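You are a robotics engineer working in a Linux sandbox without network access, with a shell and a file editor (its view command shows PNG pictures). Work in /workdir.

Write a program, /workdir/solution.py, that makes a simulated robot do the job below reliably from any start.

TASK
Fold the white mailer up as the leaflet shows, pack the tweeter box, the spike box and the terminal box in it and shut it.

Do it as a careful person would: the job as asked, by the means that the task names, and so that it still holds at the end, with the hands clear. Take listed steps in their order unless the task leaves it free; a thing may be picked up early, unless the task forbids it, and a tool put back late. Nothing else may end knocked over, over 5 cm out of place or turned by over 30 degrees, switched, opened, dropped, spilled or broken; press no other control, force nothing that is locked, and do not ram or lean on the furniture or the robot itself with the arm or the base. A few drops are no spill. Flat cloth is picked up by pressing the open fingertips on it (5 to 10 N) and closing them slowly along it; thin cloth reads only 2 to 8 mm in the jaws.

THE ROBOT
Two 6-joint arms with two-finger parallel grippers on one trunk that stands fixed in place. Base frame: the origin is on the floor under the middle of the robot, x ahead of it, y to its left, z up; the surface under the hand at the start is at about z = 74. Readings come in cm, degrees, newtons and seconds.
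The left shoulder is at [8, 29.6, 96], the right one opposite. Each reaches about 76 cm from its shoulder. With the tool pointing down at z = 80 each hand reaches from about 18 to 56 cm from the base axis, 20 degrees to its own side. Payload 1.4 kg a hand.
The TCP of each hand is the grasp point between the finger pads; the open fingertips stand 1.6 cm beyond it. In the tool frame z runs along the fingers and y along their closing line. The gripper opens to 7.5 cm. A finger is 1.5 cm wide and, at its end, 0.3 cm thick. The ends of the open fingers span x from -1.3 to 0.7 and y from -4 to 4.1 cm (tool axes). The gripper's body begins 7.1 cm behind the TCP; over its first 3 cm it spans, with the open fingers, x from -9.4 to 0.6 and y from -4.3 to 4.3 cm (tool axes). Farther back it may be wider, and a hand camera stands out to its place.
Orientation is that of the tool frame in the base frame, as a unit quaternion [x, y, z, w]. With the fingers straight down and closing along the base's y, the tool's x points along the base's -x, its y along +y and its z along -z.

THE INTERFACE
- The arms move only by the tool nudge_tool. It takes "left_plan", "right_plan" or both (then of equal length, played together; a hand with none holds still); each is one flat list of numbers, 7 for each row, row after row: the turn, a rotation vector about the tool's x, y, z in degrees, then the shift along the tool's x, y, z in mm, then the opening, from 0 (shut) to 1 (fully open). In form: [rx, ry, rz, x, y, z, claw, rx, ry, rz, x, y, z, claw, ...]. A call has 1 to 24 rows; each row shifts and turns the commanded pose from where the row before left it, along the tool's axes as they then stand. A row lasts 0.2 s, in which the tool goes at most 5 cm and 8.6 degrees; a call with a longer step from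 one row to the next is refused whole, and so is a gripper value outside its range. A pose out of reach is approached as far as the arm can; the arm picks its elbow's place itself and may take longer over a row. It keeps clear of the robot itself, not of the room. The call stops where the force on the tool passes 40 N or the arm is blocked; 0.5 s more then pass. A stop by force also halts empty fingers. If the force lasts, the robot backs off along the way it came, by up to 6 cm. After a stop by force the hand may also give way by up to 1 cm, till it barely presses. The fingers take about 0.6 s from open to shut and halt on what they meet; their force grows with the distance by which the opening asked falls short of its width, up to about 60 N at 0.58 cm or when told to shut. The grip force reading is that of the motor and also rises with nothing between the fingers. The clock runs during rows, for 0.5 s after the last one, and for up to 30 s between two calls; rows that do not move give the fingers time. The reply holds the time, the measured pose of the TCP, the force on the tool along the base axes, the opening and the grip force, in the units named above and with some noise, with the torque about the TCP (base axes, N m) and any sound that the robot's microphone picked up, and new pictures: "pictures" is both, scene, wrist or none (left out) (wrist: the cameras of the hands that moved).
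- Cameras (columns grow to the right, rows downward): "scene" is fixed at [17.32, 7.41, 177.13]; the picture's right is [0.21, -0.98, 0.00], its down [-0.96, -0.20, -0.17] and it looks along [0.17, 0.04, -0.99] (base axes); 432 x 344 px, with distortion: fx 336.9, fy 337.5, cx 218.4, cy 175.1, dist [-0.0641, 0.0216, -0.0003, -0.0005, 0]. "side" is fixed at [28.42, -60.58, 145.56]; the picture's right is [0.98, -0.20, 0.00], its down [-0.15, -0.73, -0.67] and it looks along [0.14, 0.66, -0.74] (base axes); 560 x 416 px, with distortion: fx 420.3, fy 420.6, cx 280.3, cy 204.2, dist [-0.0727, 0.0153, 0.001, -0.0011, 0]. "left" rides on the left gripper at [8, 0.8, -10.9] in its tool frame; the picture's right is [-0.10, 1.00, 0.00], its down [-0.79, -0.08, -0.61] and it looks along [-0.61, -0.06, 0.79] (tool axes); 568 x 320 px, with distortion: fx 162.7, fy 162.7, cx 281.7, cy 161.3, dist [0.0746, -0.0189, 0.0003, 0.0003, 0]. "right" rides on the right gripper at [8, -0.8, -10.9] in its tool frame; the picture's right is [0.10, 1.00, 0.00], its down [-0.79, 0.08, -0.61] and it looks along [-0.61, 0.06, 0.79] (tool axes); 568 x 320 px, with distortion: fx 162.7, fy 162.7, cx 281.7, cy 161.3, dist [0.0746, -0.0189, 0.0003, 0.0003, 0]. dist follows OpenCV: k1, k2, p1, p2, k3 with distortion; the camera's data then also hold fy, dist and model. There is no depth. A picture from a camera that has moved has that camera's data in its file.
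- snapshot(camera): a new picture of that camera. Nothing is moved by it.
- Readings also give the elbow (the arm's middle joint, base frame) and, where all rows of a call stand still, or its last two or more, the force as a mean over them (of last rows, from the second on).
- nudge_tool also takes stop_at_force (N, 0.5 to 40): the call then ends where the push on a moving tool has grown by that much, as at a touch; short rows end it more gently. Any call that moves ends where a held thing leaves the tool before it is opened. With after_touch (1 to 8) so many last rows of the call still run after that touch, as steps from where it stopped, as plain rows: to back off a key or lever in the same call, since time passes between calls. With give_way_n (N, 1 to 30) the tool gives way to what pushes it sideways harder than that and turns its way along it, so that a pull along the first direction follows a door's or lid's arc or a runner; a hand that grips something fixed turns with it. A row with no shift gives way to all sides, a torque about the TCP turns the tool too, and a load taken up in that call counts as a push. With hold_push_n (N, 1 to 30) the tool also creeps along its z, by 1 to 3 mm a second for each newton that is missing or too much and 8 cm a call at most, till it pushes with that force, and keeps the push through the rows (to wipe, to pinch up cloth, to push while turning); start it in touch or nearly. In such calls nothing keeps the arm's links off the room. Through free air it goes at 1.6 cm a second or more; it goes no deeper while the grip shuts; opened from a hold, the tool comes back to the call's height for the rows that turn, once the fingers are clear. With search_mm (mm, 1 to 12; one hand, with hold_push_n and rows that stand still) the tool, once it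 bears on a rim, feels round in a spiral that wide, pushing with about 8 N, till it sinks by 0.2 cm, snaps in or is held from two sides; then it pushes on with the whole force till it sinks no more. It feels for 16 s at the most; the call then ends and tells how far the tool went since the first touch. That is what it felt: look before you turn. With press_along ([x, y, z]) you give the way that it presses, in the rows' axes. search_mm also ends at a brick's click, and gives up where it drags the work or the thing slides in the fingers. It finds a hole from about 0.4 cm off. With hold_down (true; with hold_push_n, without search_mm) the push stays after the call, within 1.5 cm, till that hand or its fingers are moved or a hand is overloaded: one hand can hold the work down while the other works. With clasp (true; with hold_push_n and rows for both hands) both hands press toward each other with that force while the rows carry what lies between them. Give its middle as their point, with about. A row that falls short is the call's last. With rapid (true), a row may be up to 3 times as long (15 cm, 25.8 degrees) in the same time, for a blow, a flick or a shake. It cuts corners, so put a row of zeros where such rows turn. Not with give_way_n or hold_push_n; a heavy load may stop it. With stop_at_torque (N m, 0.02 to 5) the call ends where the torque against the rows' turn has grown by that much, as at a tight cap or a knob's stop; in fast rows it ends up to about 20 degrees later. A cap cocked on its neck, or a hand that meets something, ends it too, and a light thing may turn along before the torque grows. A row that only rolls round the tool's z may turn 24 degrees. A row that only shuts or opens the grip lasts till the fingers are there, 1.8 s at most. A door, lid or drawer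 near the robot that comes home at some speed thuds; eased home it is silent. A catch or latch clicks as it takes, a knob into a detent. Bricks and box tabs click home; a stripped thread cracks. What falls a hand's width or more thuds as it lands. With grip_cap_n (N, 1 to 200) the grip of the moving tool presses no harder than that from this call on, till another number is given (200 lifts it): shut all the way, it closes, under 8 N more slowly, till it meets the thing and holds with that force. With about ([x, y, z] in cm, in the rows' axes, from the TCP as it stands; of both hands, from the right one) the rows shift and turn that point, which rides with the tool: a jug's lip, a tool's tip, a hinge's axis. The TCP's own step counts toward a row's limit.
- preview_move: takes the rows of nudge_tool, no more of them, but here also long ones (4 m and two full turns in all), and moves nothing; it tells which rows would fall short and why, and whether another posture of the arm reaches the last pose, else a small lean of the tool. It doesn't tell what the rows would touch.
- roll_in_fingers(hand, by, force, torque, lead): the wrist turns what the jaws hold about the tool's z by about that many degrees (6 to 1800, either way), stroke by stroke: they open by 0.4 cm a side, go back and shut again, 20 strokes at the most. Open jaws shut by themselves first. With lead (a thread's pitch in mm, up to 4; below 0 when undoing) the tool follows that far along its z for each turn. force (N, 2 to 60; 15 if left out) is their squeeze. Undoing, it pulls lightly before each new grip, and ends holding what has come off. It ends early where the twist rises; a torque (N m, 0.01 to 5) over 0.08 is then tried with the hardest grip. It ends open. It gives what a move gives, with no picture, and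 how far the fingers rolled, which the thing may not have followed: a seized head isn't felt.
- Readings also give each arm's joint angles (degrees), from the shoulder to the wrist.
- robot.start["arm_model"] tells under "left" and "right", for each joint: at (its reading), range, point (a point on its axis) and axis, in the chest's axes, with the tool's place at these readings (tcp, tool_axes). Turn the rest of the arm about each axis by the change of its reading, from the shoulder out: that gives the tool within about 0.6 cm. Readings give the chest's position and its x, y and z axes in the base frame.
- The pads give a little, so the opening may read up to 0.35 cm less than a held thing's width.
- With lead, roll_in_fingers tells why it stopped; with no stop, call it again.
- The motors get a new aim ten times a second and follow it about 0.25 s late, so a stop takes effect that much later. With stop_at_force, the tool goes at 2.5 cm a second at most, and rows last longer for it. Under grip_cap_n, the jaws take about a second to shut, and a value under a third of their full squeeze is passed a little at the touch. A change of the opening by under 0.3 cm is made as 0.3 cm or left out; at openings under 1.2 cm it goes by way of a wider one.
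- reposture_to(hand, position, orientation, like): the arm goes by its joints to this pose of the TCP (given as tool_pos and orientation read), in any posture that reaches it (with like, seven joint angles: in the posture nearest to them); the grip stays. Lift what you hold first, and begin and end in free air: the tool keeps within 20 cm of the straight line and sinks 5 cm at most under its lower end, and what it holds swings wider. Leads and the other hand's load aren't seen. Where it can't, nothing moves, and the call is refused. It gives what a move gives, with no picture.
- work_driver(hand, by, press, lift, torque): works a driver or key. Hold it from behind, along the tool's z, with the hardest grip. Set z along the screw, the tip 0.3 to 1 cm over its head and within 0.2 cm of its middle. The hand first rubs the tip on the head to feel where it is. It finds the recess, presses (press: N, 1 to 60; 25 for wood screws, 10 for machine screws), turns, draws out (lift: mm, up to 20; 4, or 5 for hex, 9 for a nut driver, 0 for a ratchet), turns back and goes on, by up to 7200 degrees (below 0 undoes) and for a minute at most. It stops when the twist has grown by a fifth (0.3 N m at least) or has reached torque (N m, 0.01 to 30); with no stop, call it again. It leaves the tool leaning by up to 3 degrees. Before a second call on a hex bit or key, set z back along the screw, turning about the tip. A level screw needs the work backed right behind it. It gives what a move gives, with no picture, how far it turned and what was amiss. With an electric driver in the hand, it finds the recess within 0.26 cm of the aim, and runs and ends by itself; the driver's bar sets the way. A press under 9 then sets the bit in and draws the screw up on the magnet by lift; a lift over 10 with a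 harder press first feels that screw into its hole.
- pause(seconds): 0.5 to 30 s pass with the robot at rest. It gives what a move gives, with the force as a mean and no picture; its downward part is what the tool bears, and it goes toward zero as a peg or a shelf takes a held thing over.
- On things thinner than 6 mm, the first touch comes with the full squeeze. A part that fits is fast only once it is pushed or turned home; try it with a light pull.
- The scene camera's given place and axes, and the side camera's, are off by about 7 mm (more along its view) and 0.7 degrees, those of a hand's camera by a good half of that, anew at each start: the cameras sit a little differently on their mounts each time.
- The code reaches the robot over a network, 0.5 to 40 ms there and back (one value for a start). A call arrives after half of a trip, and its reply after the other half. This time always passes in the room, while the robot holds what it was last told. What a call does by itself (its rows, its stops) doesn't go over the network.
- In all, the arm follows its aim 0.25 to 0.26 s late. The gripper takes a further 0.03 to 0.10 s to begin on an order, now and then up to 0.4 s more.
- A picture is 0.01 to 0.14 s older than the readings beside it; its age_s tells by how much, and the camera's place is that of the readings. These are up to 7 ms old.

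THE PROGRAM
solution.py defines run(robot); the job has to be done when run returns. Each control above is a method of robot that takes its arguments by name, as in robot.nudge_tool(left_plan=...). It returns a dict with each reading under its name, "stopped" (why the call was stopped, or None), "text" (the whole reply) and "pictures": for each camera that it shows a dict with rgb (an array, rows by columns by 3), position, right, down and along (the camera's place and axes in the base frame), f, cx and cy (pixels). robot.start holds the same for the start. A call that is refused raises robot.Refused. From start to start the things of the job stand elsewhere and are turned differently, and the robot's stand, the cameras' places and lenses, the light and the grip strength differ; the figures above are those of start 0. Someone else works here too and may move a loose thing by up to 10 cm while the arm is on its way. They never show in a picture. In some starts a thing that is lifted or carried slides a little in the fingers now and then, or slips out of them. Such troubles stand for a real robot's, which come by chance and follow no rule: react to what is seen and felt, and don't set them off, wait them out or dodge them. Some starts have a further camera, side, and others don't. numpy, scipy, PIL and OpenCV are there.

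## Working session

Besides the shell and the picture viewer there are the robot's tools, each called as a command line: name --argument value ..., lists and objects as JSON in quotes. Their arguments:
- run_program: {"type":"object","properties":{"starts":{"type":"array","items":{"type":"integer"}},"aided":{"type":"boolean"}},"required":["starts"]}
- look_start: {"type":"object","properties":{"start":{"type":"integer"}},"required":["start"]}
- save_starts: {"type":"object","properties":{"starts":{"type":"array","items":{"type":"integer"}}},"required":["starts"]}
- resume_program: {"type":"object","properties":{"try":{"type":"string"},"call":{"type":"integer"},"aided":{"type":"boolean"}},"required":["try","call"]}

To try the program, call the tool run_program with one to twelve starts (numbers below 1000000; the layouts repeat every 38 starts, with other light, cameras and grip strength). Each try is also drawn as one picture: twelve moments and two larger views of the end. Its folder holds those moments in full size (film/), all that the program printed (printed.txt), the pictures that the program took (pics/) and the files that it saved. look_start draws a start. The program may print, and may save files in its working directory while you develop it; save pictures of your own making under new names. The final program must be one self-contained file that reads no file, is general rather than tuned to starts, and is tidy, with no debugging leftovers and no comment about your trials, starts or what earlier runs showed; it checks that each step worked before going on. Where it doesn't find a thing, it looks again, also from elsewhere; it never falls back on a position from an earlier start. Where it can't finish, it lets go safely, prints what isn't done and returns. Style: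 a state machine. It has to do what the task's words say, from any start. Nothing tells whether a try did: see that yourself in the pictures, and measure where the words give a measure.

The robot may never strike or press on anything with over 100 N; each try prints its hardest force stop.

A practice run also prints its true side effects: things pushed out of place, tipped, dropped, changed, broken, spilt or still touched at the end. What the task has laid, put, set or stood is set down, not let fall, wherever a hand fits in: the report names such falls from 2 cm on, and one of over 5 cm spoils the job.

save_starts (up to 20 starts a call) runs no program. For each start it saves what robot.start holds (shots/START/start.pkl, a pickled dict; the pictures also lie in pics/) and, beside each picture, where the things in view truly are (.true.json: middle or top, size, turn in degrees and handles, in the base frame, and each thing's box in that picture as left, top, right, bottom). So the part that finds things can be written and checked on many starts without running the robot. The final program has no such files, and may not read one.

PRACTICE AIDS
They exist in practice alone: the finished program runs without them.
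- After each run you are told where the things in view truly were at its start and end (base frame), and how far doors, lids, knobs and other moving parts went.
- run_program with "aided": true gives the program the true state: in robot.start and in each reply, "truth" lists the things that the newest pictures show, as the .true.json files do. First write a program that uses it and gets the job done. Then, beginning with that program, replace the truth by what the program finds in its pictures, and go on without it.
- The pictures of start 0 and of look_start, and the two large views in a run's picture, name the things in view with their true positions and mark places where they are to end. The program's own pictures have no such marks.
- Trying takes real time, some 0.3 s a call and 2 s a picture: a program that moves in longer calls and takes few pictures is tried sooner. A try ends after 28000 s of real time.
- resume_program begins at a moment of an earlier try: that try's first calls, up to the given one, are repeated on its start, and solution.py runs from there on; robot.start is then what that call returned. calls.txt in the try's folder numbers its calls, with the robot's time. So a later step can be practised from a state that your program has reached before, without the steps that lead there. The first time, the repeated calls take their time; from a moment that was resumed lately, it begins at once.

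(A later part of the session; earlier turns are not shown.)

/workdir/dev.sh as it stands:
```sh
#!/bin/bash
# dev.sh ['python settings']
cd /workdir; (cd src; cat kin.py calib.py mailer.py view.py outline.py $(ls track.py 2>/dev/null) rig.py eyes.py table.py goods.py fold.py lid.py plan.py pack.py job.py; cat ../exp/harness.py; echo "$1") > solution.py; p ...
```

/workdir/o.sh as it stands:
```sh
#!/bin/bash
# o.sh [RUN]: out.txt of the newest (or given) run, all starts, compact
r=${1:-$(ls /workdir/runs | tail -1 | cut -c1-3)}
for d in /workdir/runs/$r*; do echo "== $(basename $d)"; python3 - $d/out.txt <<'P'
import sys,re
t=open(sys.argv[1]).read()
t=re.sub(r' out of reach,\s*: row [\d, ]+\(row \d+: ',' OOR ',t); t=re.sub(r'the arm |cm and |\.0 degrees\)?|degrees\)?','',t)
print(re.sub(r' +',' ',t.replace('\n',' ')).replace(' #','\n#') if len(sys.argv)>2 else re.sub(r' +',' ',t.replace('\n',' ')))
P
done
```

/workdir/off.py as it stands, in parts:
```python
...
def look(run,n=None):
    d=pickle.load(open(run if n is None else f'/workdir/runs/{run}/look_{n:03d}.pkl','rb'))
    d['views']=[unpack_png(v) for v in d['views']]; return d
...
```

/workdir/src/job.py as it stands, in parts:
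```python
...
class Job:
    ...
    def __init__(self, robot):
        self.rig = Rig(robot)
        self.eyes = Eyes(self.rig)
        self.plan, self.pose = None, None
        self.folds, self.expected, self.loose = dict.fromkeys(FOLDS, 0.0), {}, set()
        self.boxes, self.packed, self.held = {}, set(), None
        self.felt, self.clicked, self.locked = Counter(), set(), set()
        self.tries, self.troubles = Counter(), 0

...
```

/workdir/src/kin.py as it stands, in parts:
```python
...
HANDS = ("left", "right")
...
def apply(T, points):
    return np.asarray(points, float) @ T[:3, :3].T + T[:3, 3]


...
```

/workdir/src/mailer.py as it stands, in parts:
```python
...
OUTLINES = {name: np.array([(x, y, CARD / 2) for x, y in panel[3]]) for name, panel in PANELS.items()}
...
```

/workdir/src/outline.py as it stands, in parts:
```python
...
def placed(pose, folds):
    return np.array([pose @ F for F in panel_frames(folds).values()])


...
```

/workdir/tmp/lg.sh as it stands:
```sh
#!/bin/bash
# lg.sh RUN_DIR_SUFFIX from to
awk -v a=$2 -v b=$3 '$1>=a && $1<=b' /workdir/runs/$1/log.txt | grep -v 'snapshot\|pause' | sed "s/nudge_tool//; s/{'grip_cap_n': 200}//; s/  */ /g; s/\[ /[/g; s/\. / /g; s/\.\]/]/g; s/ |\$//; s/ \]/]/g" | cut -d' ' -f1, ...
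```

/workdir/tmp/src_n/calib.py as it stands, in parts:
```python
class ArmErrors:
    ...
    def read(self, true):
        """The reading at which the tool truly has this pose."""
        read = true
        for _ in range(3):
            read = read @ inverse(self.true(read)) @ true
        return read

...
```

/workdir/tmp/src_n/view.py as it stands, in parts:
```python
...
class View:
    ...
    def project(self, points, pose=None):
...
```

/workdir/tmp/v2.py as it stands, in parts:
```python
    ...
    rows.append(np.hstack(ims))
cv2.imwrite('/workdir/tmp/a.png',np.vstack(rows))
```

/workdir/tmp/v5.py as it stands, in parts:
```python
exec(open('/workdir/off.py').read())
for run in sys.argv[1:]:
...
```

```bash
cd /workdir && ./o.sh 091 | cut -c1-3300
```

```text
== 091_start1
#0 survey table 26.5 -49.5 58.5 (40.0 -3.0 0) (35.8 -1.6 -86) ['scene', 'side'] #73 park spike right (55.0 -34.0 -5) #97 turn_blank >>103 row 5 (right): was blocked (hand on something outside) >>104 row 5 (right): 40 N turn blank: stopped in row 5 (right hand): the force on the tool passed its limit at 40 N (the readings are from after the stop) moved to (41.8 -1.3 6) #117 turn_blank turn blank: the hands cannot reach round the blank #126 turn_blank turn blank: the hands cannot reach round the blank GIVE UP turn blank failed again and again t=169 real 493 
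== 091_start2
#0 survey table 14.5 -54.5 53.5 (36.0 -3.0 0) (29.3 -2.2 -64) ['scene', 'side'] #73 park spike right (43.0 -45.0 -22) #102 park tweeter left (32.0 44.0 -62) >>108 left OOR would meet the robot's body; short by 1.1 0 >>109 left OOR would meet the robot's body; short by 2.5 0 >>110 left OOR would meet the robot's body; short by 3.0 1 >>111 left OOR would meet the robot's body; short by 2.9 1 park: the tweeter box is not in the fingers >>114 left OOR would meet the robot's body; short by 0.4 1 #128 park tweeter right (55.0 -34.0 85) tw now (55.7 -35.0 -70) #154 turn_blank moved to (36.9 -2.9 1) #169 raise_front #187 raise_front front=15 #205 raise_back lid=10 #223 stand_back back=87 lid=-19 LbE=-36 RbE=-36 #246 stand_front front=90 LfE=-36 RfE=-36 #266 slide back=83 LbE=-31 RbE=-30 #282 turn_ears right front=85 back=89 RfE=89 RbE=89 #323 park terminal right (30.0 -45.0 -32) park: the terminal box has moved #338 turn_ears left front=91 LfE=89 LbE=87 #364 roll_side right Rinner=10 ERR Rinner 10/0 >>380 row 11 (right): the held thing left the tool >>386 click, click Router=89 Rinner=93 #400 roll_side left Linner=11 >>416 row 11 (left): the held thing left the tool >>422 click, click Louter=90 Linner=88 #436 pack spike sp in (-5.9 0.2 89) z1.1 #462 pack terminal >>469 right OOR would meet the robot's body; short by 0.6 0 >>470 right OOR would meet the robot's body; short by 1.2 0 >>471 right OOR would meet the robot's body; short by 2.7 1 >>472 right OOR would meet the robot's body; short by 2.6 1 pack: the terminal box is not in the fingers #484 pack terminal >>491 right OOR would meet the robot's body; short by 0.3 0 >>492 right OOR would meet the robot's body; short by 1.2 0 >>493 right OOR would meet the robot's body; short by 2.2 1 >>494 right OOR would meet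 the robot's body; short by 2.2 1 pack: the terminal box is not in the fingers #518 park terminal right (33.0 -38.0 -17) #541 pack terminal te in (5.4 0.5 -88) z1.1 #567 pack tweeter tw in (-0.2 0.4 -90) z1.2 #591 bend_tuck tuck=56 #605 turn_wing left lid=-15 Lwing=99 #621 turn_wing right Rwing=99 #636 shut lid=88 tuck=88 DONE t=998 real 1656 
== 091_start23
#0 survey table 31.5 -39.5 68.5 (42.0 -3.0 0) (50.1 17.1 42) ['scene', 'side'] #73 park spike right (59.0 -33.0 -3) #103 park terminal right (51.0 -2.0 32) #151 park terminal left (57.0 44.0 15) #174 turn_blank moved to (42.3 -4.0 2) #189 raise_front front=18 #208 raise_back lid=10 #226 stand_back back=87 lid=-19 LbE=-36 RbE=-36 #249 stand_front front=92 back=84 LfE=-36 RfE=-36 #269 slide moved (-0.1 0.7 1) #285 turn_ears right RfE=5 RbE=-30 moved (-0.5 1.3 7) #311 slide moved (-0.2 0.6 1) #326 turn_ears right back=87 LbE=-30 RfE=92 RbE=92 #352 turn_ears left LfE=89 LbE=88 sp MISSEEN (56.4 -34.6 -93) true (58.5 -33.1 -4) sp now (56.4 -34.6 -93) #378 roll_side right Rinner=12 ERR Rinner 12/0 >>399 row 4 (right): the held thing left the tool >>401 click, click Router=89 Rinner=95 sp now (58.4 -32.5 1) #415 roll_side left Linner=12 Rinner=90 >>431 row 11 (left): the held thing left the tool Louter=51 Linner=57 sp MISSEEN (56.9 -34.6 -95) true (58.5 -33.1 -4) sp now (56.9 -34.6 -95) #454 roll_side left >>461 row 11 (left): 42 N >>467 click, click Louter=88 Linner=88 moved (0.7 0.9 -5) sp now (58.6 -32.9 -4) #481 pack spike sp in (-5.9 0.5 89) z1.1 #507 pack terminal te in (5.6 0.4 -90) z1.1 #532 pack tweeter tw in (-0.0 0.7 -180) z1.2 #558 bend_tuck tuck=53 #573 turn_wing left lid=-12 Lwing=95 #588 turn_wing right Rwing=97 #603 shut >>607 row 3 (right): the held thing left the tool back=91 lid=87 tuck=86 DONE t=1027 real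 1766 
== 091_start3
#0 survey table 21.5 -33.5 74.5 (40.0 -3.0 0) (37.8 15.4 -106) ['scene', 'side'] #77 park spike right (61.0 -29.0 1) >>87 row 7 (right): the held thing left the tool park: stopped in row 7 (right hand): the held thing left the tool sp now (53.4 -23.3 -13) #111 park spike right (61.0 -28.0 2) #149 park terminal left (58.0 40.0 11) park: the terminal box has moved >>155 left OOR is stretched; short by 0.9 0 >>156 left OOR is stretched; short by 2.4 0 #185 park terminal left (41.0 49.0 28) #209 turn_blank moved to (38.1 1.1 -16) #225 turn_blank moved to (40.4 -2.9 0) #239 raise_front #257 raise_front front=18 #276 raise_back lid=10 #294 stand_back back=87 lid=-19 LbE=-36 RbE=-36 #317 stand_front front=91 LfE=-36 RfE=-36 #337 slide back=81 LbE=-32 RfE=-40 RbE=-31 #353 turn_ears right back=87 RfE=91 RbE=89 #379 turn_ears left LfE=89 LbE=87 #405 roll_side right Rinner=12 ERR Rinner 12/0 >>428 click, click Router=88 Rinner=93 #440 roll_side left Linner=12 >>456 row 11 (left): the held thing left the tool >>462 click, click Louter=89 Linner=88 #476 pack spike sp in (-6.1 0.6 -91) z1.1 #503 pack terminal >>514 row 7 (left): the held thing left the tool pack: stopped in row 7 (left hand): the held thing left the tool te now (39.8 25.8 2) #525 pack terminal te in (6.0 0.5 -89) z1.1 #551 pack tweeter >>563 thud >>563 row 5 (left): the held thing left the tool pack: stopped in row 5 (left hand): the held thing left the tool tw now (39.3 15.8 -89) #587 park tweeter left (45.0 25.0 -7) #609 pack tweeter tw in (-0.0 -0.0 -179) z1.2 #635 bend_tuck lid=-15 tuck=55 #649 turn_wing left lid=-11 Lwing=95 #664 turn_wing right Rwing=97 #679 shut >>685 row 3 (right): the held thing left the tool lid=91 tuck=86 DONE t=1051 real 1692 
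== 091_start33
#0 survey table 21.5 -39.5 67.5 (40.0 -3.0 0) (39.6 6.7 -112) ['scene', 'side'] #77 park spike right (59.0 -33.0 -3) #114 park terminal right (31.0 -35.0 -11) #138 turn_blank >>140 row 17 (left): was blocked (hand on something outside) >>141 row 3 (left): was blocked (hand on something outside) turn blank: stopped in row 3 (left hand): was blocked (hand on something outside) #154 turn_blank >>156 row 17 (left): was blocked (hand on something outside) >>157 row 3 (left): was blocked (hand on something outside) turn blank: stopped in row 3 (left hand): was blocked (hand on something outside) #181 turn_blank >>185 row 24 (right): 40 N moved to (41.4 -4.1 0) #199 raise_front #217 raise_front front=17 #235 raise_back lid=10 #254 stand_back >>264 the right forearm leant on something, up to 4 N back=86 lid=-17 LbE=-36 RbE=-36 #277 stand_front front=89 LfE=-36 RfE=-36 #297 slide back=81 LbE=-30 RbE=-30 moved (0.3 -0.6 0) #312 turn_ears right back=89 LfE=-32 LbE=-26 RfE=90 RbE=92 #339 turn_ears left LfE=87 LbE=87 #365 roll_side right Rinner=12 ERR Rinner 12/0 >>382 row 11 (right): the held thing left the tool >>388 click, click Router=88 Rinner=0 ERR Rinner 0/90 #402 roll_side right ERR Rinner 0/90 ERR Rinner 0/90 #424 roll_side right ERR Rinner 0/90 ERR Rinner 0/90 GIVE UP roll side failed again and again t=719 real 1321 
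== 091_start4
#0 survey table 14.5 -34.5 73.5 (36.0 -3.0 0) (29.7 17.5 -65) ['scene', 'side'] #76 park spike right (60.0 -30.0 -0) #116 park terminal left (41.0 49.0 28) >>122 left OOR would meet the robot's body; short by 1.4 0 >>123 left OOR would meet the robot's body; short by 3.4 0 >>124 left OOR would meet the robot's body; short by 4.5 1 >>125 left OOR would meet the robot's body; short by 3.4 1 >>126 left OOR would meet the robot's body; short by 3.1 1 park: the terminal box is not in the fingers #147 park terminal left (41.0 49.0 28) >>153 left OOR would meet the robot's body; short by 0.5 0 >>154 left OOR would meet the robot's body; short by 1.4 0 >>155 left OOR would meet the robot's body; short by 4.1 1 #175 turn_blank >>178 row 11 (right): 40 N moved to (34.0 2.0 -11) #193 turn_blank moved to (36.5 -2.4 1) #208 raise_front front=16 #226 raise_back lid=10 #245 stand_back back=87 lid=-20 LbE=-36 RbE=-36 #268 stand_front front=91 LfE=-36 RfE=-36 #288 slide back=82 RbE=-31 #304 turn_ears right back=88 LbE=-29 RfE=90 RbE=90 #330 turn_ears left LfE=89 LbE=88 #356 roll_side right Rinner=10 ERR Rinner 10/0 >>378 click, click Router=87 Rinner=89 #390 roll_side left Linner=11 ERR Linner 11/-0 >>406 row 11 (left): the held thing left the tool >>412 click, click Louter=88 Linner=89 #426 pack spike sp in (-5.6 0.1 90) z1.1 #453 pack terminal te in (6.3 0.5 -90) z1.1 #480 pack tweeter tw in (-0.2 0.6 90) z1.2 #505 bend_tuck tuck=54 #519 turn_wing left >>525 row 15 (left): the held thing left the tool lid=-14 Lwing=98 #537 turn_wing right Rwing=97 #553 shut >>559 row 3 (right): the held thing left the tool back=92 lid=87 tuck=87 moved (-0.2 0.8 -0) ERR tuck 87/97 DONE t=912 real 1611 
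== 091_start5
#0 survey table 22.5 -39.5 67.5 (40.0 -3.0 0) (39.3 8.2 -121) ['scene', 'side'] #71 park spike right (59.0 -34.0 -4) #108 park terminal right (31.0 -35.0 -11) #132 turn_blank moved to (38.2 -0.3 -24) #148 turn_blank moved to (40.6 -4.0 -2) #163 raise_front #181 raise_front front=17 #199 raise_back lid=10 #217 stand_back back=86 lid=-19 LbE=-36 RbE=-36 #240 stand_front front=91 LfE=-36 RfE=-36 #260 slide back=82 LbE=-31 RbE=-30 #276 turn_ears right LbE=-36 RfE=5 moved (-0.4 1.2 7) #302 slide #318 turn_ears right back=88 LbE=-28 RfE=91 RbE=91 #344 turn_ears left LfE=87 LbE=88 #370 roll_side right Rinner=12 ERR Rinner 12/0 >>386 row 11 (right): the held thing left the tool >>391 row 2 (right): the held thing left the tool >>393 row 2 (right): the held thing left the tool >>395 click, click Router=88 Rinner=93 #409 roll_side left Linner=11 >>430 click, click >>430 row 2 (left): the held thing left the tool Louter=90 Linner=89 #445 pack spike >>457 row 4 (right): the held thing left the tool pack: stopped in row 4 (right hand): the held thing left the tool sp now (53.2 -29.4 -3) #481 park terminal right (34.0 -33.0 -6) #505 pack spike sp in (-6.0 -0.0 91) z1.1 #533 pack terminal te in (5.7 0.6 92) z1.1 #558 pack tweeter tw in (-0.0 0.3 -89) z1.2 #583 bend_tuck tuck=55 #597 turn_wing left lid=-13 Lwing=97 #613 turn_wing right Rwing=98 #628 shut back=92 lid=86 tuck=90 DONE t=1030 real 1764 
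== 091_start6
#0 survey table 21.5 -44.5 63.5 (40.0 -3.0 0) (46.5 3.4 -144) ['scene', 'side'] #72 park spike right (31.0 -39.0 -20) #108 park terminal right (55.0 -36.0 -7) park: the terminal box is not in the fingers te now (41.9 -36.3 -70) #141 park terminal right (55.0 -35.0 -6) #166 turn_blank moved to (37.1 1.6 -16) #183 turn_blank moved to (40.8 -3.5 1) #198 raise_front front=17 #217 raise_back lid=9 #235 stand_back back=87 lid=-19 LbE=-36 RbE=-36 #258 stand_front front=92 LfE=-36 RfE=-36 #278 slide back=82 RfE=-40 RbE=-30 #293 turn_ears right RfE=5 RbE=-26 moved (-0.7 1.4 7) #319 slide RbE=-30 #334 turn_ears right back=89 LbE=-29 RfE=91 RbE=89 #360 turn_ears left LfE=90 LbE=89 #387 roll_side right Rinner=11 ERR Rinner 11/-0 >>405 row 11 (right): the held thing left the tool >>413 click, click Router=88 Rinner=93 #427 roll_side left Linner=11 ERR Linner 11/0 >>443 row 11 (left): the held thing left the tool >>450 click, click Louter=89 Linner=88 #464 pack spike sp in (-6.0 0.2 90) z1.1 #491 pack terminal te in (5.8 0.1 91) z1.1 #517 pack tweeter tw in (0.1 0.3 90) z1.2 #541 bend_tuck tuck=56 #555 turn_wing left >>561 row 14 (left): the held thing left the tool Lwing=99 moved (0.5 0.1 2) #573 turn_wing right lid=-13 Rwing=96 #588 shut >>593 row 2 (right): the held thing left the tool >>595 row 4 (right): the held thing left the tool lid=87 tuck=88 DONE t=1000 real 1757 
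```

```bash
cd /workdir/runs/092_start7 && ls pics | grep png | tail -32 | tr '\n' ' '; ls film; cd /workdir; python3 - <<'P'
import cv2,numpy as np,glob
d='runs/092_start7/pics/'
fs=sorted(glob.glob(d+'*.png'))[-24:-16]
ims=[]
for f in fs[:4]:
    im=cv2.imread(f)
    if 'left' in f or 'right' in f: im=im[::-1,::-1]
    im=cv2.resize(im,(640,int(640*im.shape[0]/im.shape[1]))); im=np.pad(im,((0,510-im.shape[0]),(0,0),(0,0)));cv2.putText(im,f[-16:],(3,14),0,.5,(0,0,255),1); ims.append(im)
cv2.imwrite('tmp/a.png',np.vstack([np.hstack(ims[:2]),np.hstack(ims[2:])[:370]]))
P
```

```text
503_scene.png 504_side.png 505_left.png 506_right.png 511_left.png 513_left.png 517_scene.png 518_side.png 519_left.png 520_right.png 525_left.png 527_left.png 543_scene.png 544_side.png 545_left.png 546_right.png 557_scene.png 558_side.png 559_left.png 560_right.png 563_scene.png 564_side.png 565_left.png 566_right.png 569_scene.png 570_side.png 571_left.png 572_right.png 575_scene.png 576_side.png 577_left.png 578_right.png 00_0s.png
01_47s.png
02_97s.png
03_158s.png
04_235s.png
05_336s.png
06_433s.png
07_548s.png
08_614s.png
09_718s.png
10_815s.png
11_926s.png
```

View /workdir/tmp/a.png

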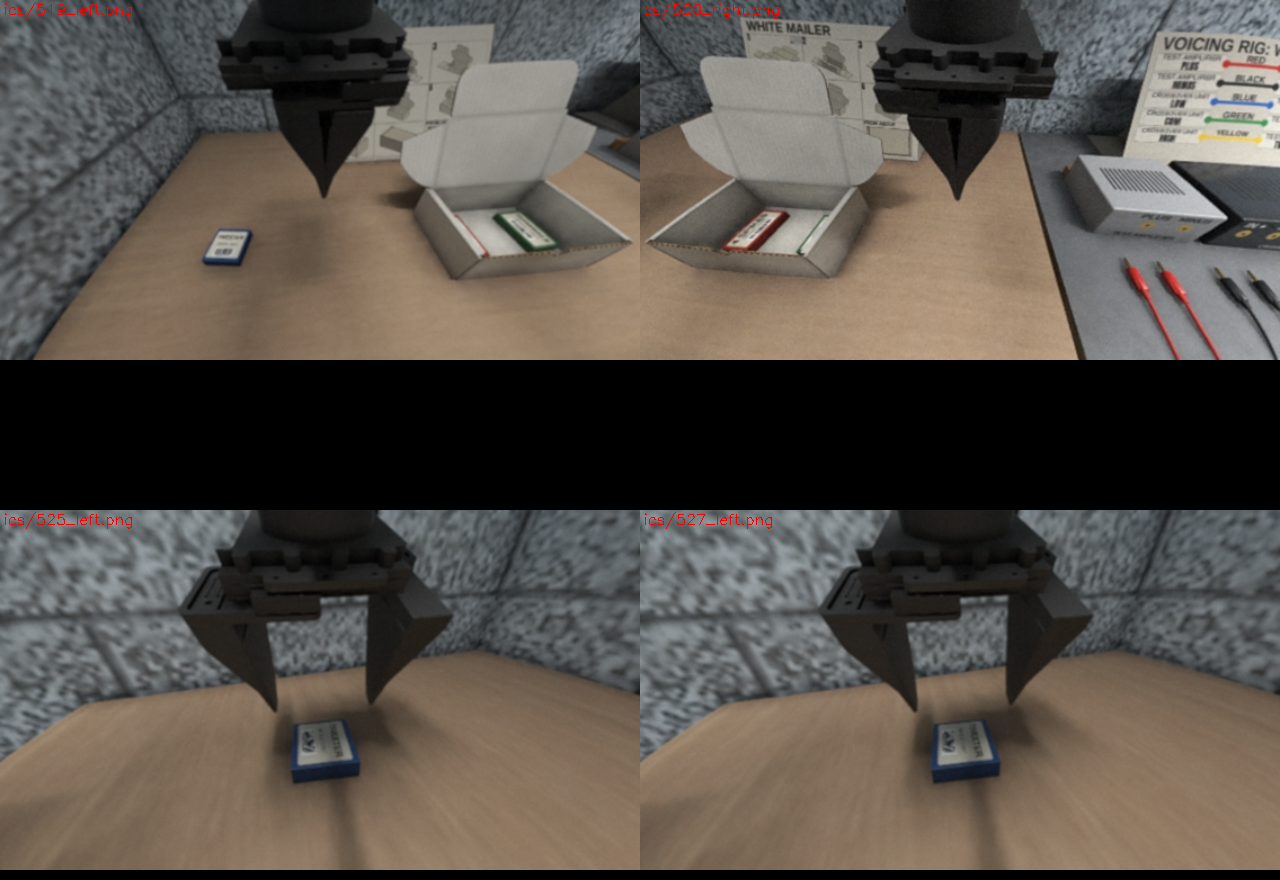

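```bash
cd /workdir && ls runs/091_start33/look* runs/091_start4/look* | xargs -n1 basename | tr '\n' ' '; cat > tmp/v1.py <<'P'
exec(open('/workdir/off.py').read())
rows=[]
for a in sys.argv[1:]:
    run,n=a.split(':'); d=look(run,int(n)); ims=[]
    for v in [v for v in d['views'] if v.camera!='side']:
        im=np.clip(v.rgb-4,0,255).astype(np.uint8)[...,::-1]
        P=np.vstack([apply(F,o) for F,o in zip(placed(d['M'],{**d['folds'],**d['expected'],**d['true']}),OUTLINES.values())]); p=v.project(P)
        lo=np.clip(p.min(0)-15,0,v.size).astype(int); hi=np.clip(p.max(0)+15,0,v.size).astype(int)
        im=im[lo[1]:hi[1],lo[0]:hi[0]]
        if v.camera in HANDS: im=im[::-1,::-1]
        sc=min(450/im.shape[1],330/im.shape[0]); im=cv2.resize(im,None,fx=sc,fy=sc,interpolation=cv2.INTER_CUBIC)
        cv2.putText(im,f'{a} {v.camera} x{sc:.1f}',(3,14),0,.45,(0,0,255),1)
        ims.append(np.pad(im,((0,332-im.shape[0]),(0,452-im.shape[1]),(0,0))))
    rows.append(np.hstack(ims))
cv2.imwrite('/workdir/tmp/a.png',np.vstack(rows))
P
cat src/view.py
```

```text
look_058.pkl look_098.pkl look_135.pkl look_151.pkl look_167.pkl look_196.pkl look_214.pkl look_232.pkl look_251.pkl look_274.pkl look_294.pkl look_309.pkl look_336.pkl look_362.pkl look_378.pkl look_399.pkl look_414.pkl look_421.pkl look_436.pkl look_443.pkl look_058.pkl look_098.pkl look_136.pkl look_172.pkl look_190.pkl look_205.pkl look_223.pkl look_242.pkl look_265.pkl look_285.pkl look_301.pkl look_327.pkl look_353.pkl look_369.pkl look_387.pkl look_402.pkl look_423.pkl look_451.pkl look_479.pkl look_505.pkl look_519.pkl look_537.pkl look_553.pkl look_573.pkl 

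TABLE = 74.0
ROBOT_PLATE = np.array([[-12.0, -47.0, 83.5], [17.0, 47.0, 89.5]])


def grid(xs, ys, z):
    return np.stack(np.meshgrid(xs, ys, [z], indexing="ij"), -1)[:, :, 0].astype(float)


def level(x, y, yaw):
    return frame(turn(Z, yaw), [x, y, TABLE])


def yaw_of(T):
    return math.degrees(math.atan2(T[1, 0], T[0, 0]))


def crosses_block(eye, points, block):
    """Whether the lines from the eye to the points pass through a block (its lowest and highest corner)."""
    ray = points - eye
    t = (np.asarray(block)[:, None] - eye) / np.where(np.abs(ray) < 1e-9, 1e-9, ray)
    return np.maximum(t.min(0).max(-1), 0.0) < np.minimum(t.max(0).min(-1), 1.0)


def gripper_blocks(opening):
    inner, wide = opening / 2 - 0.2, max(4.8, opening / 2 + 3.1)
    fingers = [[(back, s * inner, z0), (0.7, s * (inner + thick), z1)]
               for s in (-1, 1) for back, thick, z0, z1 in ((-2.2, 1.3, 0.3, 1.9), (-4.0, 2.2, -1.3, 0.3), (-8.5, 3.1, -6, -1.3))]
    return fingers + [[(-9.4, -wide, -9.2), (0.9, wide, -4.6)], [(-7.6, -3.4, -17), (-1.0, 3.4, -9)]]


class View:
    """A picture, the camera's pose, and the parts of the robot that stand in its way."""

    def __init__(self, picture):
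        self.focal = np.array([picture["f"], picture.get("fy", picture["f"])], float)
        self.centre = np.array([picture["cx"], picture["cy"]], float)
        self.lens = np.array(picture.get("dist", np.zeros(5)), float)
        axes = np.array([picture["right"], picture["down"], picture["along"]], float).T
        self.given = self.pose = frame(Rot.from_matrix(axes).as_matrix(), picture["position"])
        self.rgb = np.asarray(picture["rgb"], np.float32) + 4
        self.size = np.array(self.rgb.shape[1::-1])
        self.blocks, self.spheres = [(np.eye(4), ROBOT_PLATE)], []
        self.wood = np.array([0.37, 0.03])

    def project(self, points, pose=None):
        pose = self.pose if pose is None else pose
        p = (points - pose[:3, 3]) @ pose[:3, :3]
        x, y = (p[..., k] / np.maximum(p[..., 2], 0.5) for k in (0, 1))
        k1, k2, p1, p2, k3 = self.lens
        r = np.minimum(x * x + y * y, 4.2)
        scale = 1 + r * (k1 + r * (k2 + r * k3))
        return np.stack([x * scale + 2 * p1 * x * y + p2 * (r + 2 * x * x),
                         y * scale + 2 * p2 * x * y + p1 * (r + 2 * y * y)], -1) * self.focal + self.centre

    def sees(self, points):
        """Which points lie in the picture and are not hidden by the robot."""
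        shape, points, eye = points.shape[:-1], points.reshape(-1, 3), self.pose[:3, 3]
        pixels, ray = self.project(points), points - eye
        seen = (ray @ self.pose[:3, 2] > 1) & (pixels > 1).all(1) & (pixels < self.size - 2).all(1)
        for T, block in self.blocks:
            seen &= ~crosses_block(apply(inverse(T), eye), apply(inverse(T), points), block)
        for centres, radii in self.spheres:
            v, length = centres - eye, np.linalg.norm(ray, axis=1, keepdims=True)
            along = ray @ v.T / length
            seen &= ~(((v * v).sum(1) - along ** 2 < radii ** 2) & (along > 0) & (along < length)).any(1)
        return seen.reshape(shape)

    def looks_down_on(self, points):
        ray = self.pose[:3, 3] - points
        return ray[..., 2] > 0.3 * np.linalg.norm(ray, axis=-1)

    def sample(self, pixels, image=None):
        image = self.rgb if image is None else image
        flat = pixels.reshape(-1, pixels.shape[-2], 2).astype(np.float32)
        values = cv2.remap(image, flat, None, cv2.INTER_LINEAR, borderMode=cv2.BORDER_REPLICATE)
        return values.reshape(pixels.shape[:-1] + image.shape[2:])

    def tint(self, rgb):
        """How much redder and how much greener than the table's wood colours are."""
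        r, g, b = np.moveaxis(np.log(rgb), -1, 0)
        return r - b - self.wood[0], 2 * g - r - b - self.wood[1]

    def unlike_wood(self, rgb):
        red, green = self.tint(rgb)
        return np.clip((np.hypot(red, 0.7 * green) - 0.06) / 0.2, 0, 1)

    def balance(self):
        """Takes the colour of the wood, as this camera shows it, from the picture."""
        points = grid(np.arange(34, 59, 1.0), np.arange(-40, 56, 1.0), TABLE)
        rgb = self.sample(self.project(points))[self.sees(points)]
        red, green = self.tint(rgb[(rgb.max(1) > 60) & (rgb.max(1) < 255)])
        near = (np.abs(red) < 0.18) & (np.abs(green) < 0.12)
        if near.sum() > 100:
            near &= red > np.percentile(red[near], 80) - 0.08
            self.wood = self.wood + [np.median(red[near]), np.median(green[near])]

    def materials(self, points):
        """Which of the points show wood, which show card, and which are seen at all."""
        rgb, seen = self.sample(self.project(points)), self.sees(points) & self.looks_down_on(points)
        red, green = self.tint(rgb)
        light = rgb.max(-1)
        glare = light > 257
        wood = seen & (light > 45) & (red > np.where(glare, -0.22, -0.12)) & (red < 0.22) & (np.abs(green) < np.where(glare, 0.25, 0.11))
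        card = seen & (light > 95) & ~wood & (red < -0.17) & (red > -0.55) & (np.abs(green) < 0.14)
        return np.array([wood, card, seen], np.float32)
```

```bash
cd /workdir && python3 tmp/v1.py 091_start33:399 091_start4:573 091_start2:$(ls runs/091_start2/look* | tail -1 | grep -o '[0-9]*.pkl' | cut -c1-3)
```

```text
(no output)
```

View /workdir/tmp/a.png

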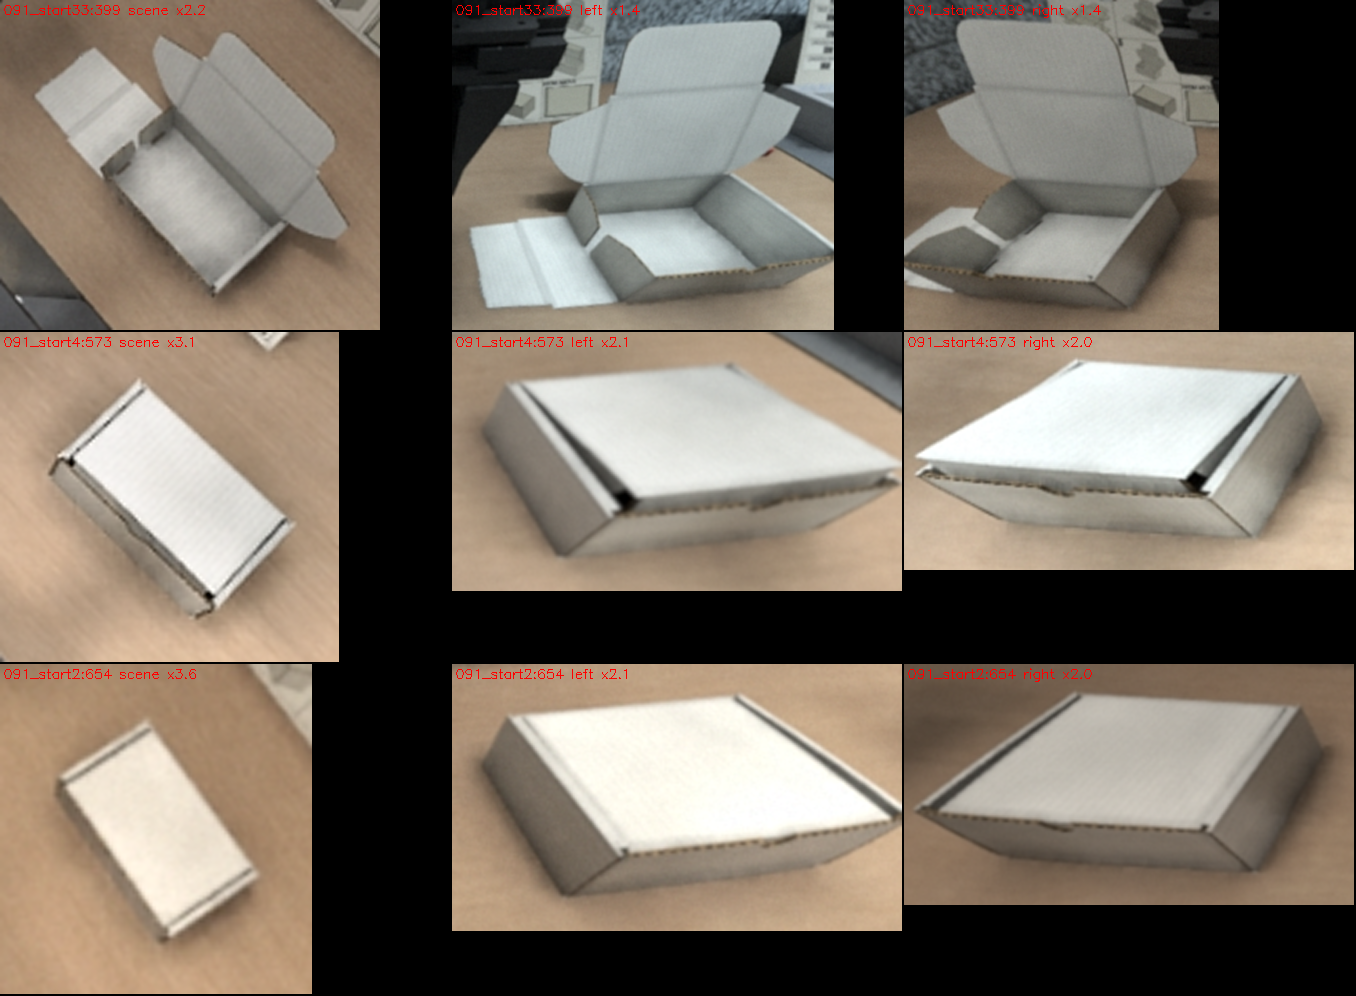

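```bash
cd /workdir && tmp/lg.sh 091_start4 553 573; echo; tmp/lg.sh 091_start2 636 654; echo; tmp/lg.sh 091_start5 628 650
```

```text
554 r [1.1 8.2 25.6] z [-20 12] aim [1.1 8.3 25.3] F [1 -0 -0] g 7.5 | 
555 r [1.2 8.6 24.3] z [-20 11] aim [1.1 8.6 24.6] F [0 -1 0] g 7.5 | 
556 r [1.1 -1.4 12.6] z [-16 -0] aim [1.2 -1.3 11.5] F [-1 1 4] g 6.7 | 
557 r [1.2 -1.2 11.9] z [-16 0] aim [1.3 -1.1 10.3] F [-1 -0 5] g 6.7 | 
558 r [1.1 -1.1 11.5] z [-16 0] aim [1.3 -1.2 9.9] F [1 -2 5] g 6.7 | 
559 r [0.9 -1.1 10.4] z [-16 9] aim [1.3 -1.9 8.3] F [0 -1 1] g 6.1 | 
560 l [-29.5 -3.8 19.4] z [0 10] aim [-29.5 -3.8 19.4] F [0 -2 -0] g 0.0 | r [0.9 -1.4 9.9] z [-16 8] aim [1.3 -1.9 8.3] F [2 -3 7] g 6.2 | 
561 r [0.7 -2.2 8] z [-16 8] aim [1.9 -3.4 6.3] F [1 0 10] g 6.1 | 
562 r [0.9 -2.4 8.9] z [-16 -8] aim [1.6 -3.5 7.3] F [0 -0 7] g 7.5 | 
563 r [0.7 -2.6 8.9] z [-16 -9] aim [1.6 -4.2 6.1] F [1 0 16] g 7.5 | 
564 r [0.7 -2.9 8.5] z [-15 -9] aim [3.1 -6.4 3.2] F [1 -1 23] g 7.5 | 
566 r [1 -2.8 17.9] z [-14 -9] aim [0.8 -2.9 18.5] F [1 -1 -1] g 7.5 | 
567 r [28.3 -5 19.6] z [-1 10] aim [28.5 -5 19.4] F [-1 2 1] g 0.0 | 
568 reposture_to {'hand': 'right', 'position': [35.90947185729262, -29.5903854785631, 95.38170331584172], 'like': [2.5, 4.0, 0.0, 105.6, 57.7, 91.8, -1.0], 'orientation': [-0.02392201894064186, 0.9926851868345608, -0.024108397758959337, 0.11585612632283511]} 

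637 r [1.1 9.1 25.3] z [-20 13] aim [1.2 8.7 25.4] F [1 -1 0] g 7.5 | 
638 r [1.2 8.7 24.5] z [-20 12] aim [1.2 8.6 25] F [-2 4 1] g 7.5 | 
639 r [1.1 -1.5 12.3] z [-15 -1] aim [1.2 -1.3 11.5] F [-1 0 4] g 6.7 | 
640 r [1.2 -1.3 11.8] z [-16 -1] aim [1.4 -1 10.7] F [-0 -1 4] g 6.7 | 
641 r [1.2 -1.2 11.5] z [-16 -1] aim [1.4 -1 10.4] F [1 -1 4] g 6.8 | 
642 r [1 -1.4 10.2] z [-16 7] aim [1.4 -1.8 8.7] F [-0 -1 6] g 6.3 | 
643 r [1.1 -2 8.8] z [-15 8] aim [2 -3.2 6.7] F [0 -2 8] g 6.3 | 
644 r [1.2 -2.6 8.4] z [-15 -9] aim [1.7 -3.4 7.6] F [1 -1 4] g 7.5 | 
645 r [0.9 -2.7 8.1] z [-15 -10] aim [1.7 -4 6.5] F [0 0 8] g 7.5 | 
646 r [1 -2.9 7.8] z [-15 -10] aim [3.2 -6.2 3.5] F [1 -0 16] g 7.5 | 
648 r [1.3 -2.8 17.7] z [-14 -10] aim [1 -2.9 17.8] F [2 -3 -1] g 7.5 | 
649 r [28.9 -5.8 19.4] z [0 10] aim [28.9 -5.8 19.4] F [-0 -0 -1] g 0.0 | 

629 r [1.3 9.5 25.4] z [-20 12] aim [1.3 9.3 25.3] F [-2 3 1] g 7.5 | 
630 r [1.2 9.3 24.8] z [-20 12] aim [1 9.2 24.9] F [-0 1 1] g 7.5 | 
631 r [1.2 -1.6 12.4] z [-15 -1] aim [1.2 -1.3 11.5] F [-1 1 3] g 6.5 | 
632 r [1.3 -1.4 11.9] z [-15 -1] aim [1.2 -0.9 10.6] F [-0 -2 5] g 6.6 | 
633 r [1.2 -1.2 11.5] z [-15 -1] aim [1.1 -0.8 10.2] F [0 -1 5] g 6.6 | 
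634 r [1.2 -1.5 10.2] z [-15 7] aim [1.1 -1.6 8.5] F [0 -1 4] g 6.2 | 
635 r [1.2 -2.3 8.6] z [-14 8] aim [1.7 -3.1 6.5] F [0 -3 8] g 6.2 | 
636 r [1.3 -2.6 8.3] z [-14 -10] aim [1.5 -3.2 7.5] F [2 -2 2] g 7.5 | 
637 r [1 -2.8 8.1] z [-15 -10] aim [1.5 -3.8 6.3] F [1 2 10] g 7.5 | 
638 r [1.1 -3 7.8] z [-14 -10] aim [3 -6 3.3] F [1 2 19] g 7.5 | 
640 r [1.4 -2.9 17.4] z [-13 -10] aim [1.1 -3 17.8] F [1 -1 -1] g 7.5 | 
641 r [29 -5 19.5] z [0 10] aim [29 -4.9 19.4] F [-0 1 1] g 0.0 | 
```

```bash
cd /workdir && tmp/lg.sh 091_start23 269 311; echo; tmp/lg.sh 091_start23 326 345; echo;  tmp/lg.sh 091_start5 276 290
```

```text
270 l [-4.7 -5.7 9.1] z [15 0] aim [-5 -5.7 9] F [0 -0 0] g 4.5 | 
271 l [-4.9 -5.9 5.2] z [15 0] aim [-5 -5.7 5] F [1 -1 0] g 4.5 | 
272 l [-5.1 -5.6 4.6] z [15 0] aim [-5.1 -5.6 4.9] F [-1 1 -1] g 4.5 | 
273 l [-5.1 -5.7 4.6] z [15 0] aim [-5.1 -5.6 4.9] F [-1 -0 0] g 0.2 | 
274 l [-5.9 9.1 4.7] z [0 -15] aim [-6.2 9.2 4.9] F [1 -1 0] g 0.2 | 
275 l [-5.2 -5.6 4.7] z [15 -0] aim [-5.1 -5.6 4.9] F [0 1 -2] g 4.5 | 
276 l [-5.2 -5.5 11.5] z [15 -0] aim [-5.2 -5.6 11.7] F [-0 -0 -1] g 4.5 | 
277 l [-29 -6.1 19.6] z [0 10] aim [-29 -6.2 19.4] F [1 -0 0] g 0.0 | 
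286 l [-4.9 -0.3 4.6] z [20 -0] aim [-4.9 -0.5 4.5] F [-1 -0 1] g 0.0 | 
287 l [-4.9 -0.4 1.5] z [20 -0] aim [-4.9 -0.5 1.3] F [1 0 1] g 0.0 | 
288 l [-4.9 -0.7 0] z [20 -0] aim [-7.6 -5.8 -5.3] F [-3 1 24] g 0.0 | 
289 r [18.3 -11.5 4.8] z [-42 -0] aim [18.1 -11.6 4.8] F [-0 -1 1] g 0.0 | 
290 r [12.6 -11.7 2.4] z [-42 -0] aim [12.6 -11.6 2.3] F [0 -0 1] g 0.0 | 
291 r [7.8 -5.7 2] z [-44 -0] aim [7.5 -5.4 2.3] F [0 -0 -0] g 1.5 | 
293 r [10.6 -5.2 2.2] z [-44 -2] aim [10.7 -4.2 2.3] F [0 -2 -1] g 3.6 | 
294 r [18 -4.9 4.3] z [-43 0] aim [18 -4.8 4.3] F [0 -0 -1] g 4.7 | 
295 r [18.1 11.7 5.1] z [-42 -0] aim [18.1 11.6 4.8] F [-0 -3 1] g 0.0 | 
296 r [12.6 11.8 2.6] z [-42 0] aim [12.6 11.6 2.3] F [0 1 0] g 0.0 | 
297 r [7.4 5.4 2.4] z [-45 -1] aim [7.5 5.4 2.3] F [-0 0 0] g 1.4 | 
299 r [10.8 4.1 2] z [-43 -0] aim [10.7 4.2 2.3] F [-1 1 -1] g 3.4 | 
300 r [18.1 4.6 4.1] z [-43 -0] aim [18 4.8 4.3] F [-0 -0 -1] g 4.8 | 
301 r [29.1 -7.2 19.5] z [0 10] aim [29.1 -7.3 19.4] F [0 -1 -0] g 0.0 | 
302 l [-5.5 -0 8.9] z [18 1] aim [-5.1 -0.2 9.1] F [-1 -1 -2] g 0.0 | 
303 l [-28.9 -6.3 19.5] z [0 10] aim [-28.9 -6.5 19.4] F [1 1 0] g 0.0 | 

327 l [-4.8 -0.3 4.6] z [20 0] aim [-4.9 -0.5 4.5] F [-2 -1 1] g 0.0 | 
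328 l [-4.9 -0.2 1.4] z [20 0] aim [-4.9 -0.5 1.3] F [0 1 1] g 0.0 | 
329 l [-4.9 -0.8 0.1] z [20 -0] aim [-7.6 -5.9 -5.2] F [-2 0 22] g 0.0 | 
330 r [18.3 -11.5 4.7] z [-42 -0] aim [18.1 -11.6 4.8] F [-1 1 0] g 0.0 | 
331 r [12.8 -11.6 2.3] z [-42 -0] aim [12.6 -11.6 2.3] F [1 0 0] g 0.0 | 
332 r [7.6 -5.3 2.2] z [-45 0] aim [7.5 -5.4 2.3] F [2 1 -1] g 1.3 | 
334 r [10.7 -4.4 2.3] z [-43 -0] aim [10.7 -4.2 2.3] F [-1 1 -1] g 3.4 | 
335 r [18 -4.9 4.4] z [-43 -0] aim [18 -4.8 4.3] F [-1 -0 -2] g 4.7 | 
336 r [18.1 11.6 5] z [-42 -0] aim [18.1 11.6 4.8] F [0 -3 -0] g 0.0 | 
337 r [12.5 11.7 2.5] z [-42 -0] aim [12.6 11.6 2.3] F [0 -0 -0] g 0.0 | 
338 r [7.8 5.5 2.3] z [-44 -0] aim [7.5 5.4 2.3] F [3 -0 1] g 1.4 | 
340 r [10.5 4.4 2.3] z [-44 -0] aim [10.7 4.2 2.3] F [-0 1 -2] g 3.4 | 
341 r [18.1 4.8 4.2] z [-43 -0] aim [18 4.8 4.3] F [-0 -1 -1] g 4.8 | 
342 r [29.2 -7.2 19.6] z [0 10] aim [29.1 -7.3 19.4] F [1 -1 -0] g 0.0 | 
343 l [-5 -0.4 8.9] z [19 -0] aim [-4.8 -0.8 9.1] F [2 2 -1] g 0.0 | 
344 l [-28.8 -6.1 19.5] z [-0 10] aim [-28.9 -6.3 19.4] F [1 2 0] g 0.0 | 

277 l [-5.2 -0.7 4.6] z [20 0] aim [-4.9 -0.5 4.5] F [-0 0 0] g 0.0 | 
278 l [-5.1 -0.6 1.3] z [20 -0] aim [-4.9 -0.5 1.3] F [-1 -2 1] g 0.0 | 
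279 l [-5.2 -0.9 0.2] z [19 -1] aim [-7.5 -5.2 -4.7] F [-3 0 25] g 0.0 | 
280 r [18.2 -11.9 4.6] z [-42 -0] aim [18.1 -11.6 4.8] F [0 -0 1] g 0.0 | 
281 r [12.7 -11.8 2.2] z [-42 -0] aim [12.6 -11.6 2.3] F [0 0 1] g 0.0 | 
282 r [7.9 -5.8 2] z [-44 -0] aim [7.5 -5.4 2.3] F [1 -1 1] g 1.4 | 
284 r [10.6 -5.4 2.1] z [-44 -2] aim [10.7 -4.2 2.3] F [-0 -3 -1] g 3.6 | 
285 r [18.1 -5.1 4.2] z [-43 0] aim [18 -4.8 4.3] F [-0 -0 -1] g 4.7 | 
286 r [18.1 11.6 5] z [-42 0] aim [18.1 11.6 4.8] F [-1 -2 1] g 0.0 | 
287 r [12.7 11.7 2.6] z [-42 0] aim [12.6 11.6 2.3] F [2 1 1] g 0.0 | 
288 r [7.4 5.2 2.2] z [-45 0] aim [7.5 5.4 2.3] F [0 -2 1] g 1.4 | 
290 r [10.7 3.8 2.1] z [-43 -0] aim [10.7 4.2 2.3] F [0 1 -0] g 3.7 | 
```

```bash
cd /workdir && ./dev.sh "RESUME=('091_start5',276); WATCH=('right front ear','front'); WATCH_CAMS=('scene','right')
def MAIN(job):
    rig=job.rig; hold_for_side(rig,1); rig.ROWS=3; fold_ear(rig,1,-1)"; python3 tmp/v1.py 091_start5:273 091_start5:299; ls runs/091_start5/look* | xargs -n1 basename | tr '\n' ' '
```

```text
look_058.pkl look_092.pkl look_129.pkl look_145.pkl look_160.pkl look_178.pkl look_196.pkl look_214.pkl look_237.pkl look_257.pkl look_273.pkl look_299.pkl look_315.pkl look_341.pkl look_367.pkl look_382.pkl look_406.pkl look_421.pkl look_442.pkl look_466.pkl look_502.pkl look_531.pkl look_557.pkl look_583.pkl look_597.pkl look_613.pkl look_628.pkl look_646.pkl 
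```

resume_program --try "091_start5" --call 276 --aided true

```text
start 5: the program ran to its end; ended at 466 s after 67 calls; force stops 0; side effects: mailer is still touched; picture: runs/093_start5/film.png
truly, at the start (base frame, cm): white mailer middle [39.4, 8.3, 74.1], turned -120.0 degrees; tweeter box middle [52.7, 38.5, 74.9], turned 130.0 degrees; white mailer inside top [39.8, 8.1, 74.3], turned -120.0 degrees; spike box middle [28.3, -18.0, 74.8], turned -36.0 degrees; terminal box middle [48.0, -29.3, 74.8], turned -24.0 degrees; white mailer right wall top middle [30.3, -7.2, 74.1], turned to 0.0 degrees (shut 90.0, open 0.0); white mailer right inner wall middle [28.3, -10.6, 74.1], turned to 0.0 degrees (shut 90.0, open 0.0); white mailer right outer wall middle [32.3, -3.8, 74.1], turned to -0.0 degrees (shut 90.0, open 0.0); white mailer right back ear middle [41.2, -7.4, 74.1], turned to 0.0 degrees (shut 90.0, open 0.0); white mailer right front ear middle [24.9, 2.2, 74.1], turned to -0.0 degrees (shut 90.0, open 0.0); white mailer front wall middle [31.2, 13.1, 74.1], turned to -0.0 degrees (shut 90.0, open 0.0); white mailer right lid wing middle [49.7, -11.6, 74.1], turned to 0.0 degrees (shut 90.0, open 0.0); white mailer left front ear middle [37.7, 24.0, 74.1], turned to -0.0 degrees (shut 90.0, open 0.0); white mailer back wall middle [47.7, 3.5, 74.1], turned to -0.0 degrees (shut 90.0, open 0.0); white mailer left outer wall middle [46.5, 20.4, 74.1], turned to -0.0 degrees (shut 90.0, open 0.0); white mailer lid middle [55.8, -1.3, 74.1], turned to -0.0 degrees (shut 90.0, open 0.0)
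truly, at the end (base frame, cm): white mailer middle [40.4, -0.3, 74.1], turned -86.0 degrees; tweeter box middle [52.7, 38.5, 74.9], turned 130.0 degrees; white mailer inside top [40.8, -0.3, 74.3], turned -86.0 degrees; spike box middle [59.4, -33.8, 74.8], turned -4.0 degrees; terminal box middle [31.3, -34.9, 74.8], turned -11.0 degrees; white mailer right wall top middle [41.5, -18.3, 74.2], turned to 0.2 degrees (shut 90.0, open 0.0); white mailer front wall middle [34.0, -0.7, 77.7], turned to 82.1 degrees (shut 90.0, open 0.0); white mailer left outer wall middle [39.5, 13.7, 74.2], turned to 0.1 degrees (shut 90.0, open 0.0); white mailer right inner wall middle [41.7, -22.2, 74.2], turned to -0.0 degrees (shut 90.0, open 0.0); white mailer right front ear middle [37.2, -10.5, 78.0], turned to 90.4 degrees (shut 90.0, open 0.0); white mailer back wall middle [46.8, 0.1, 77.8], turned to 81.1 degrees (shut 90.0, open 0.0); white mailer right outer wall middle [41.2, -14.3, 74.1], turned to -0.0 degrees (shut 90.0, open 0.0); white mailer left front ear middle [31.6, 11.2, 77.4], turned to -38.7 degrees (shut 90.0, open 0.0); white mailer left back ear middle [47.6, 12.3, 77.4], turned to -36.6 degrees (shut 90.0, open 0.0); white mailer left wall top middle [39.3, 17.7, 74.2], turned to 0.0 degrees (shut 90.0, open 0.0); white mailer right back ear middle [49.1, -11.9, 77.4], turned to -37.4 degrees (shut 90.0, open 0.0)
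truly, parts that move: white mailer right wall top turns from 90 (shut) to 0 (open) degrees: 0 at the start, 0 to 0.3 on the way, 0.2 at the end; white mailer right inner wall turns from 90 (shut) to 0 (open) degrees: 0 at the start, 0 to 0 on the way, -0 at the end; white mailer right outer wall turns from 90 (shut) to 0 (open) degrees: -0 at the start, -0 to -0 on the way, -0 at the end; white mailer right back ear turns from 90 (shut) to 0 (open) degrees: 0 at the start, -72.2 to 0.1 on the way, -37.4 at the end; white mailer right front ear turns from 90 (shut) to 0 (open) degrees: -0 at the start, -74 to 160.4 on the way, 90.4 at the end; white mailer front wall turns from 90 (shut) to 0 (open) degrees: -0 at the start, -0 to 160.3 on the way, 82.1 at the end; white mailer right lid wing turns from 90 (shut) to 0 (open) degrees: 0 at the start, 0 to 0 on the way, 0 at the end; white mailer left front ear turns from 90 (shut) to 0 (open) degrees: -0 at the start, -74.5 to -0 on the way, -38.7 at the end
DONE
```

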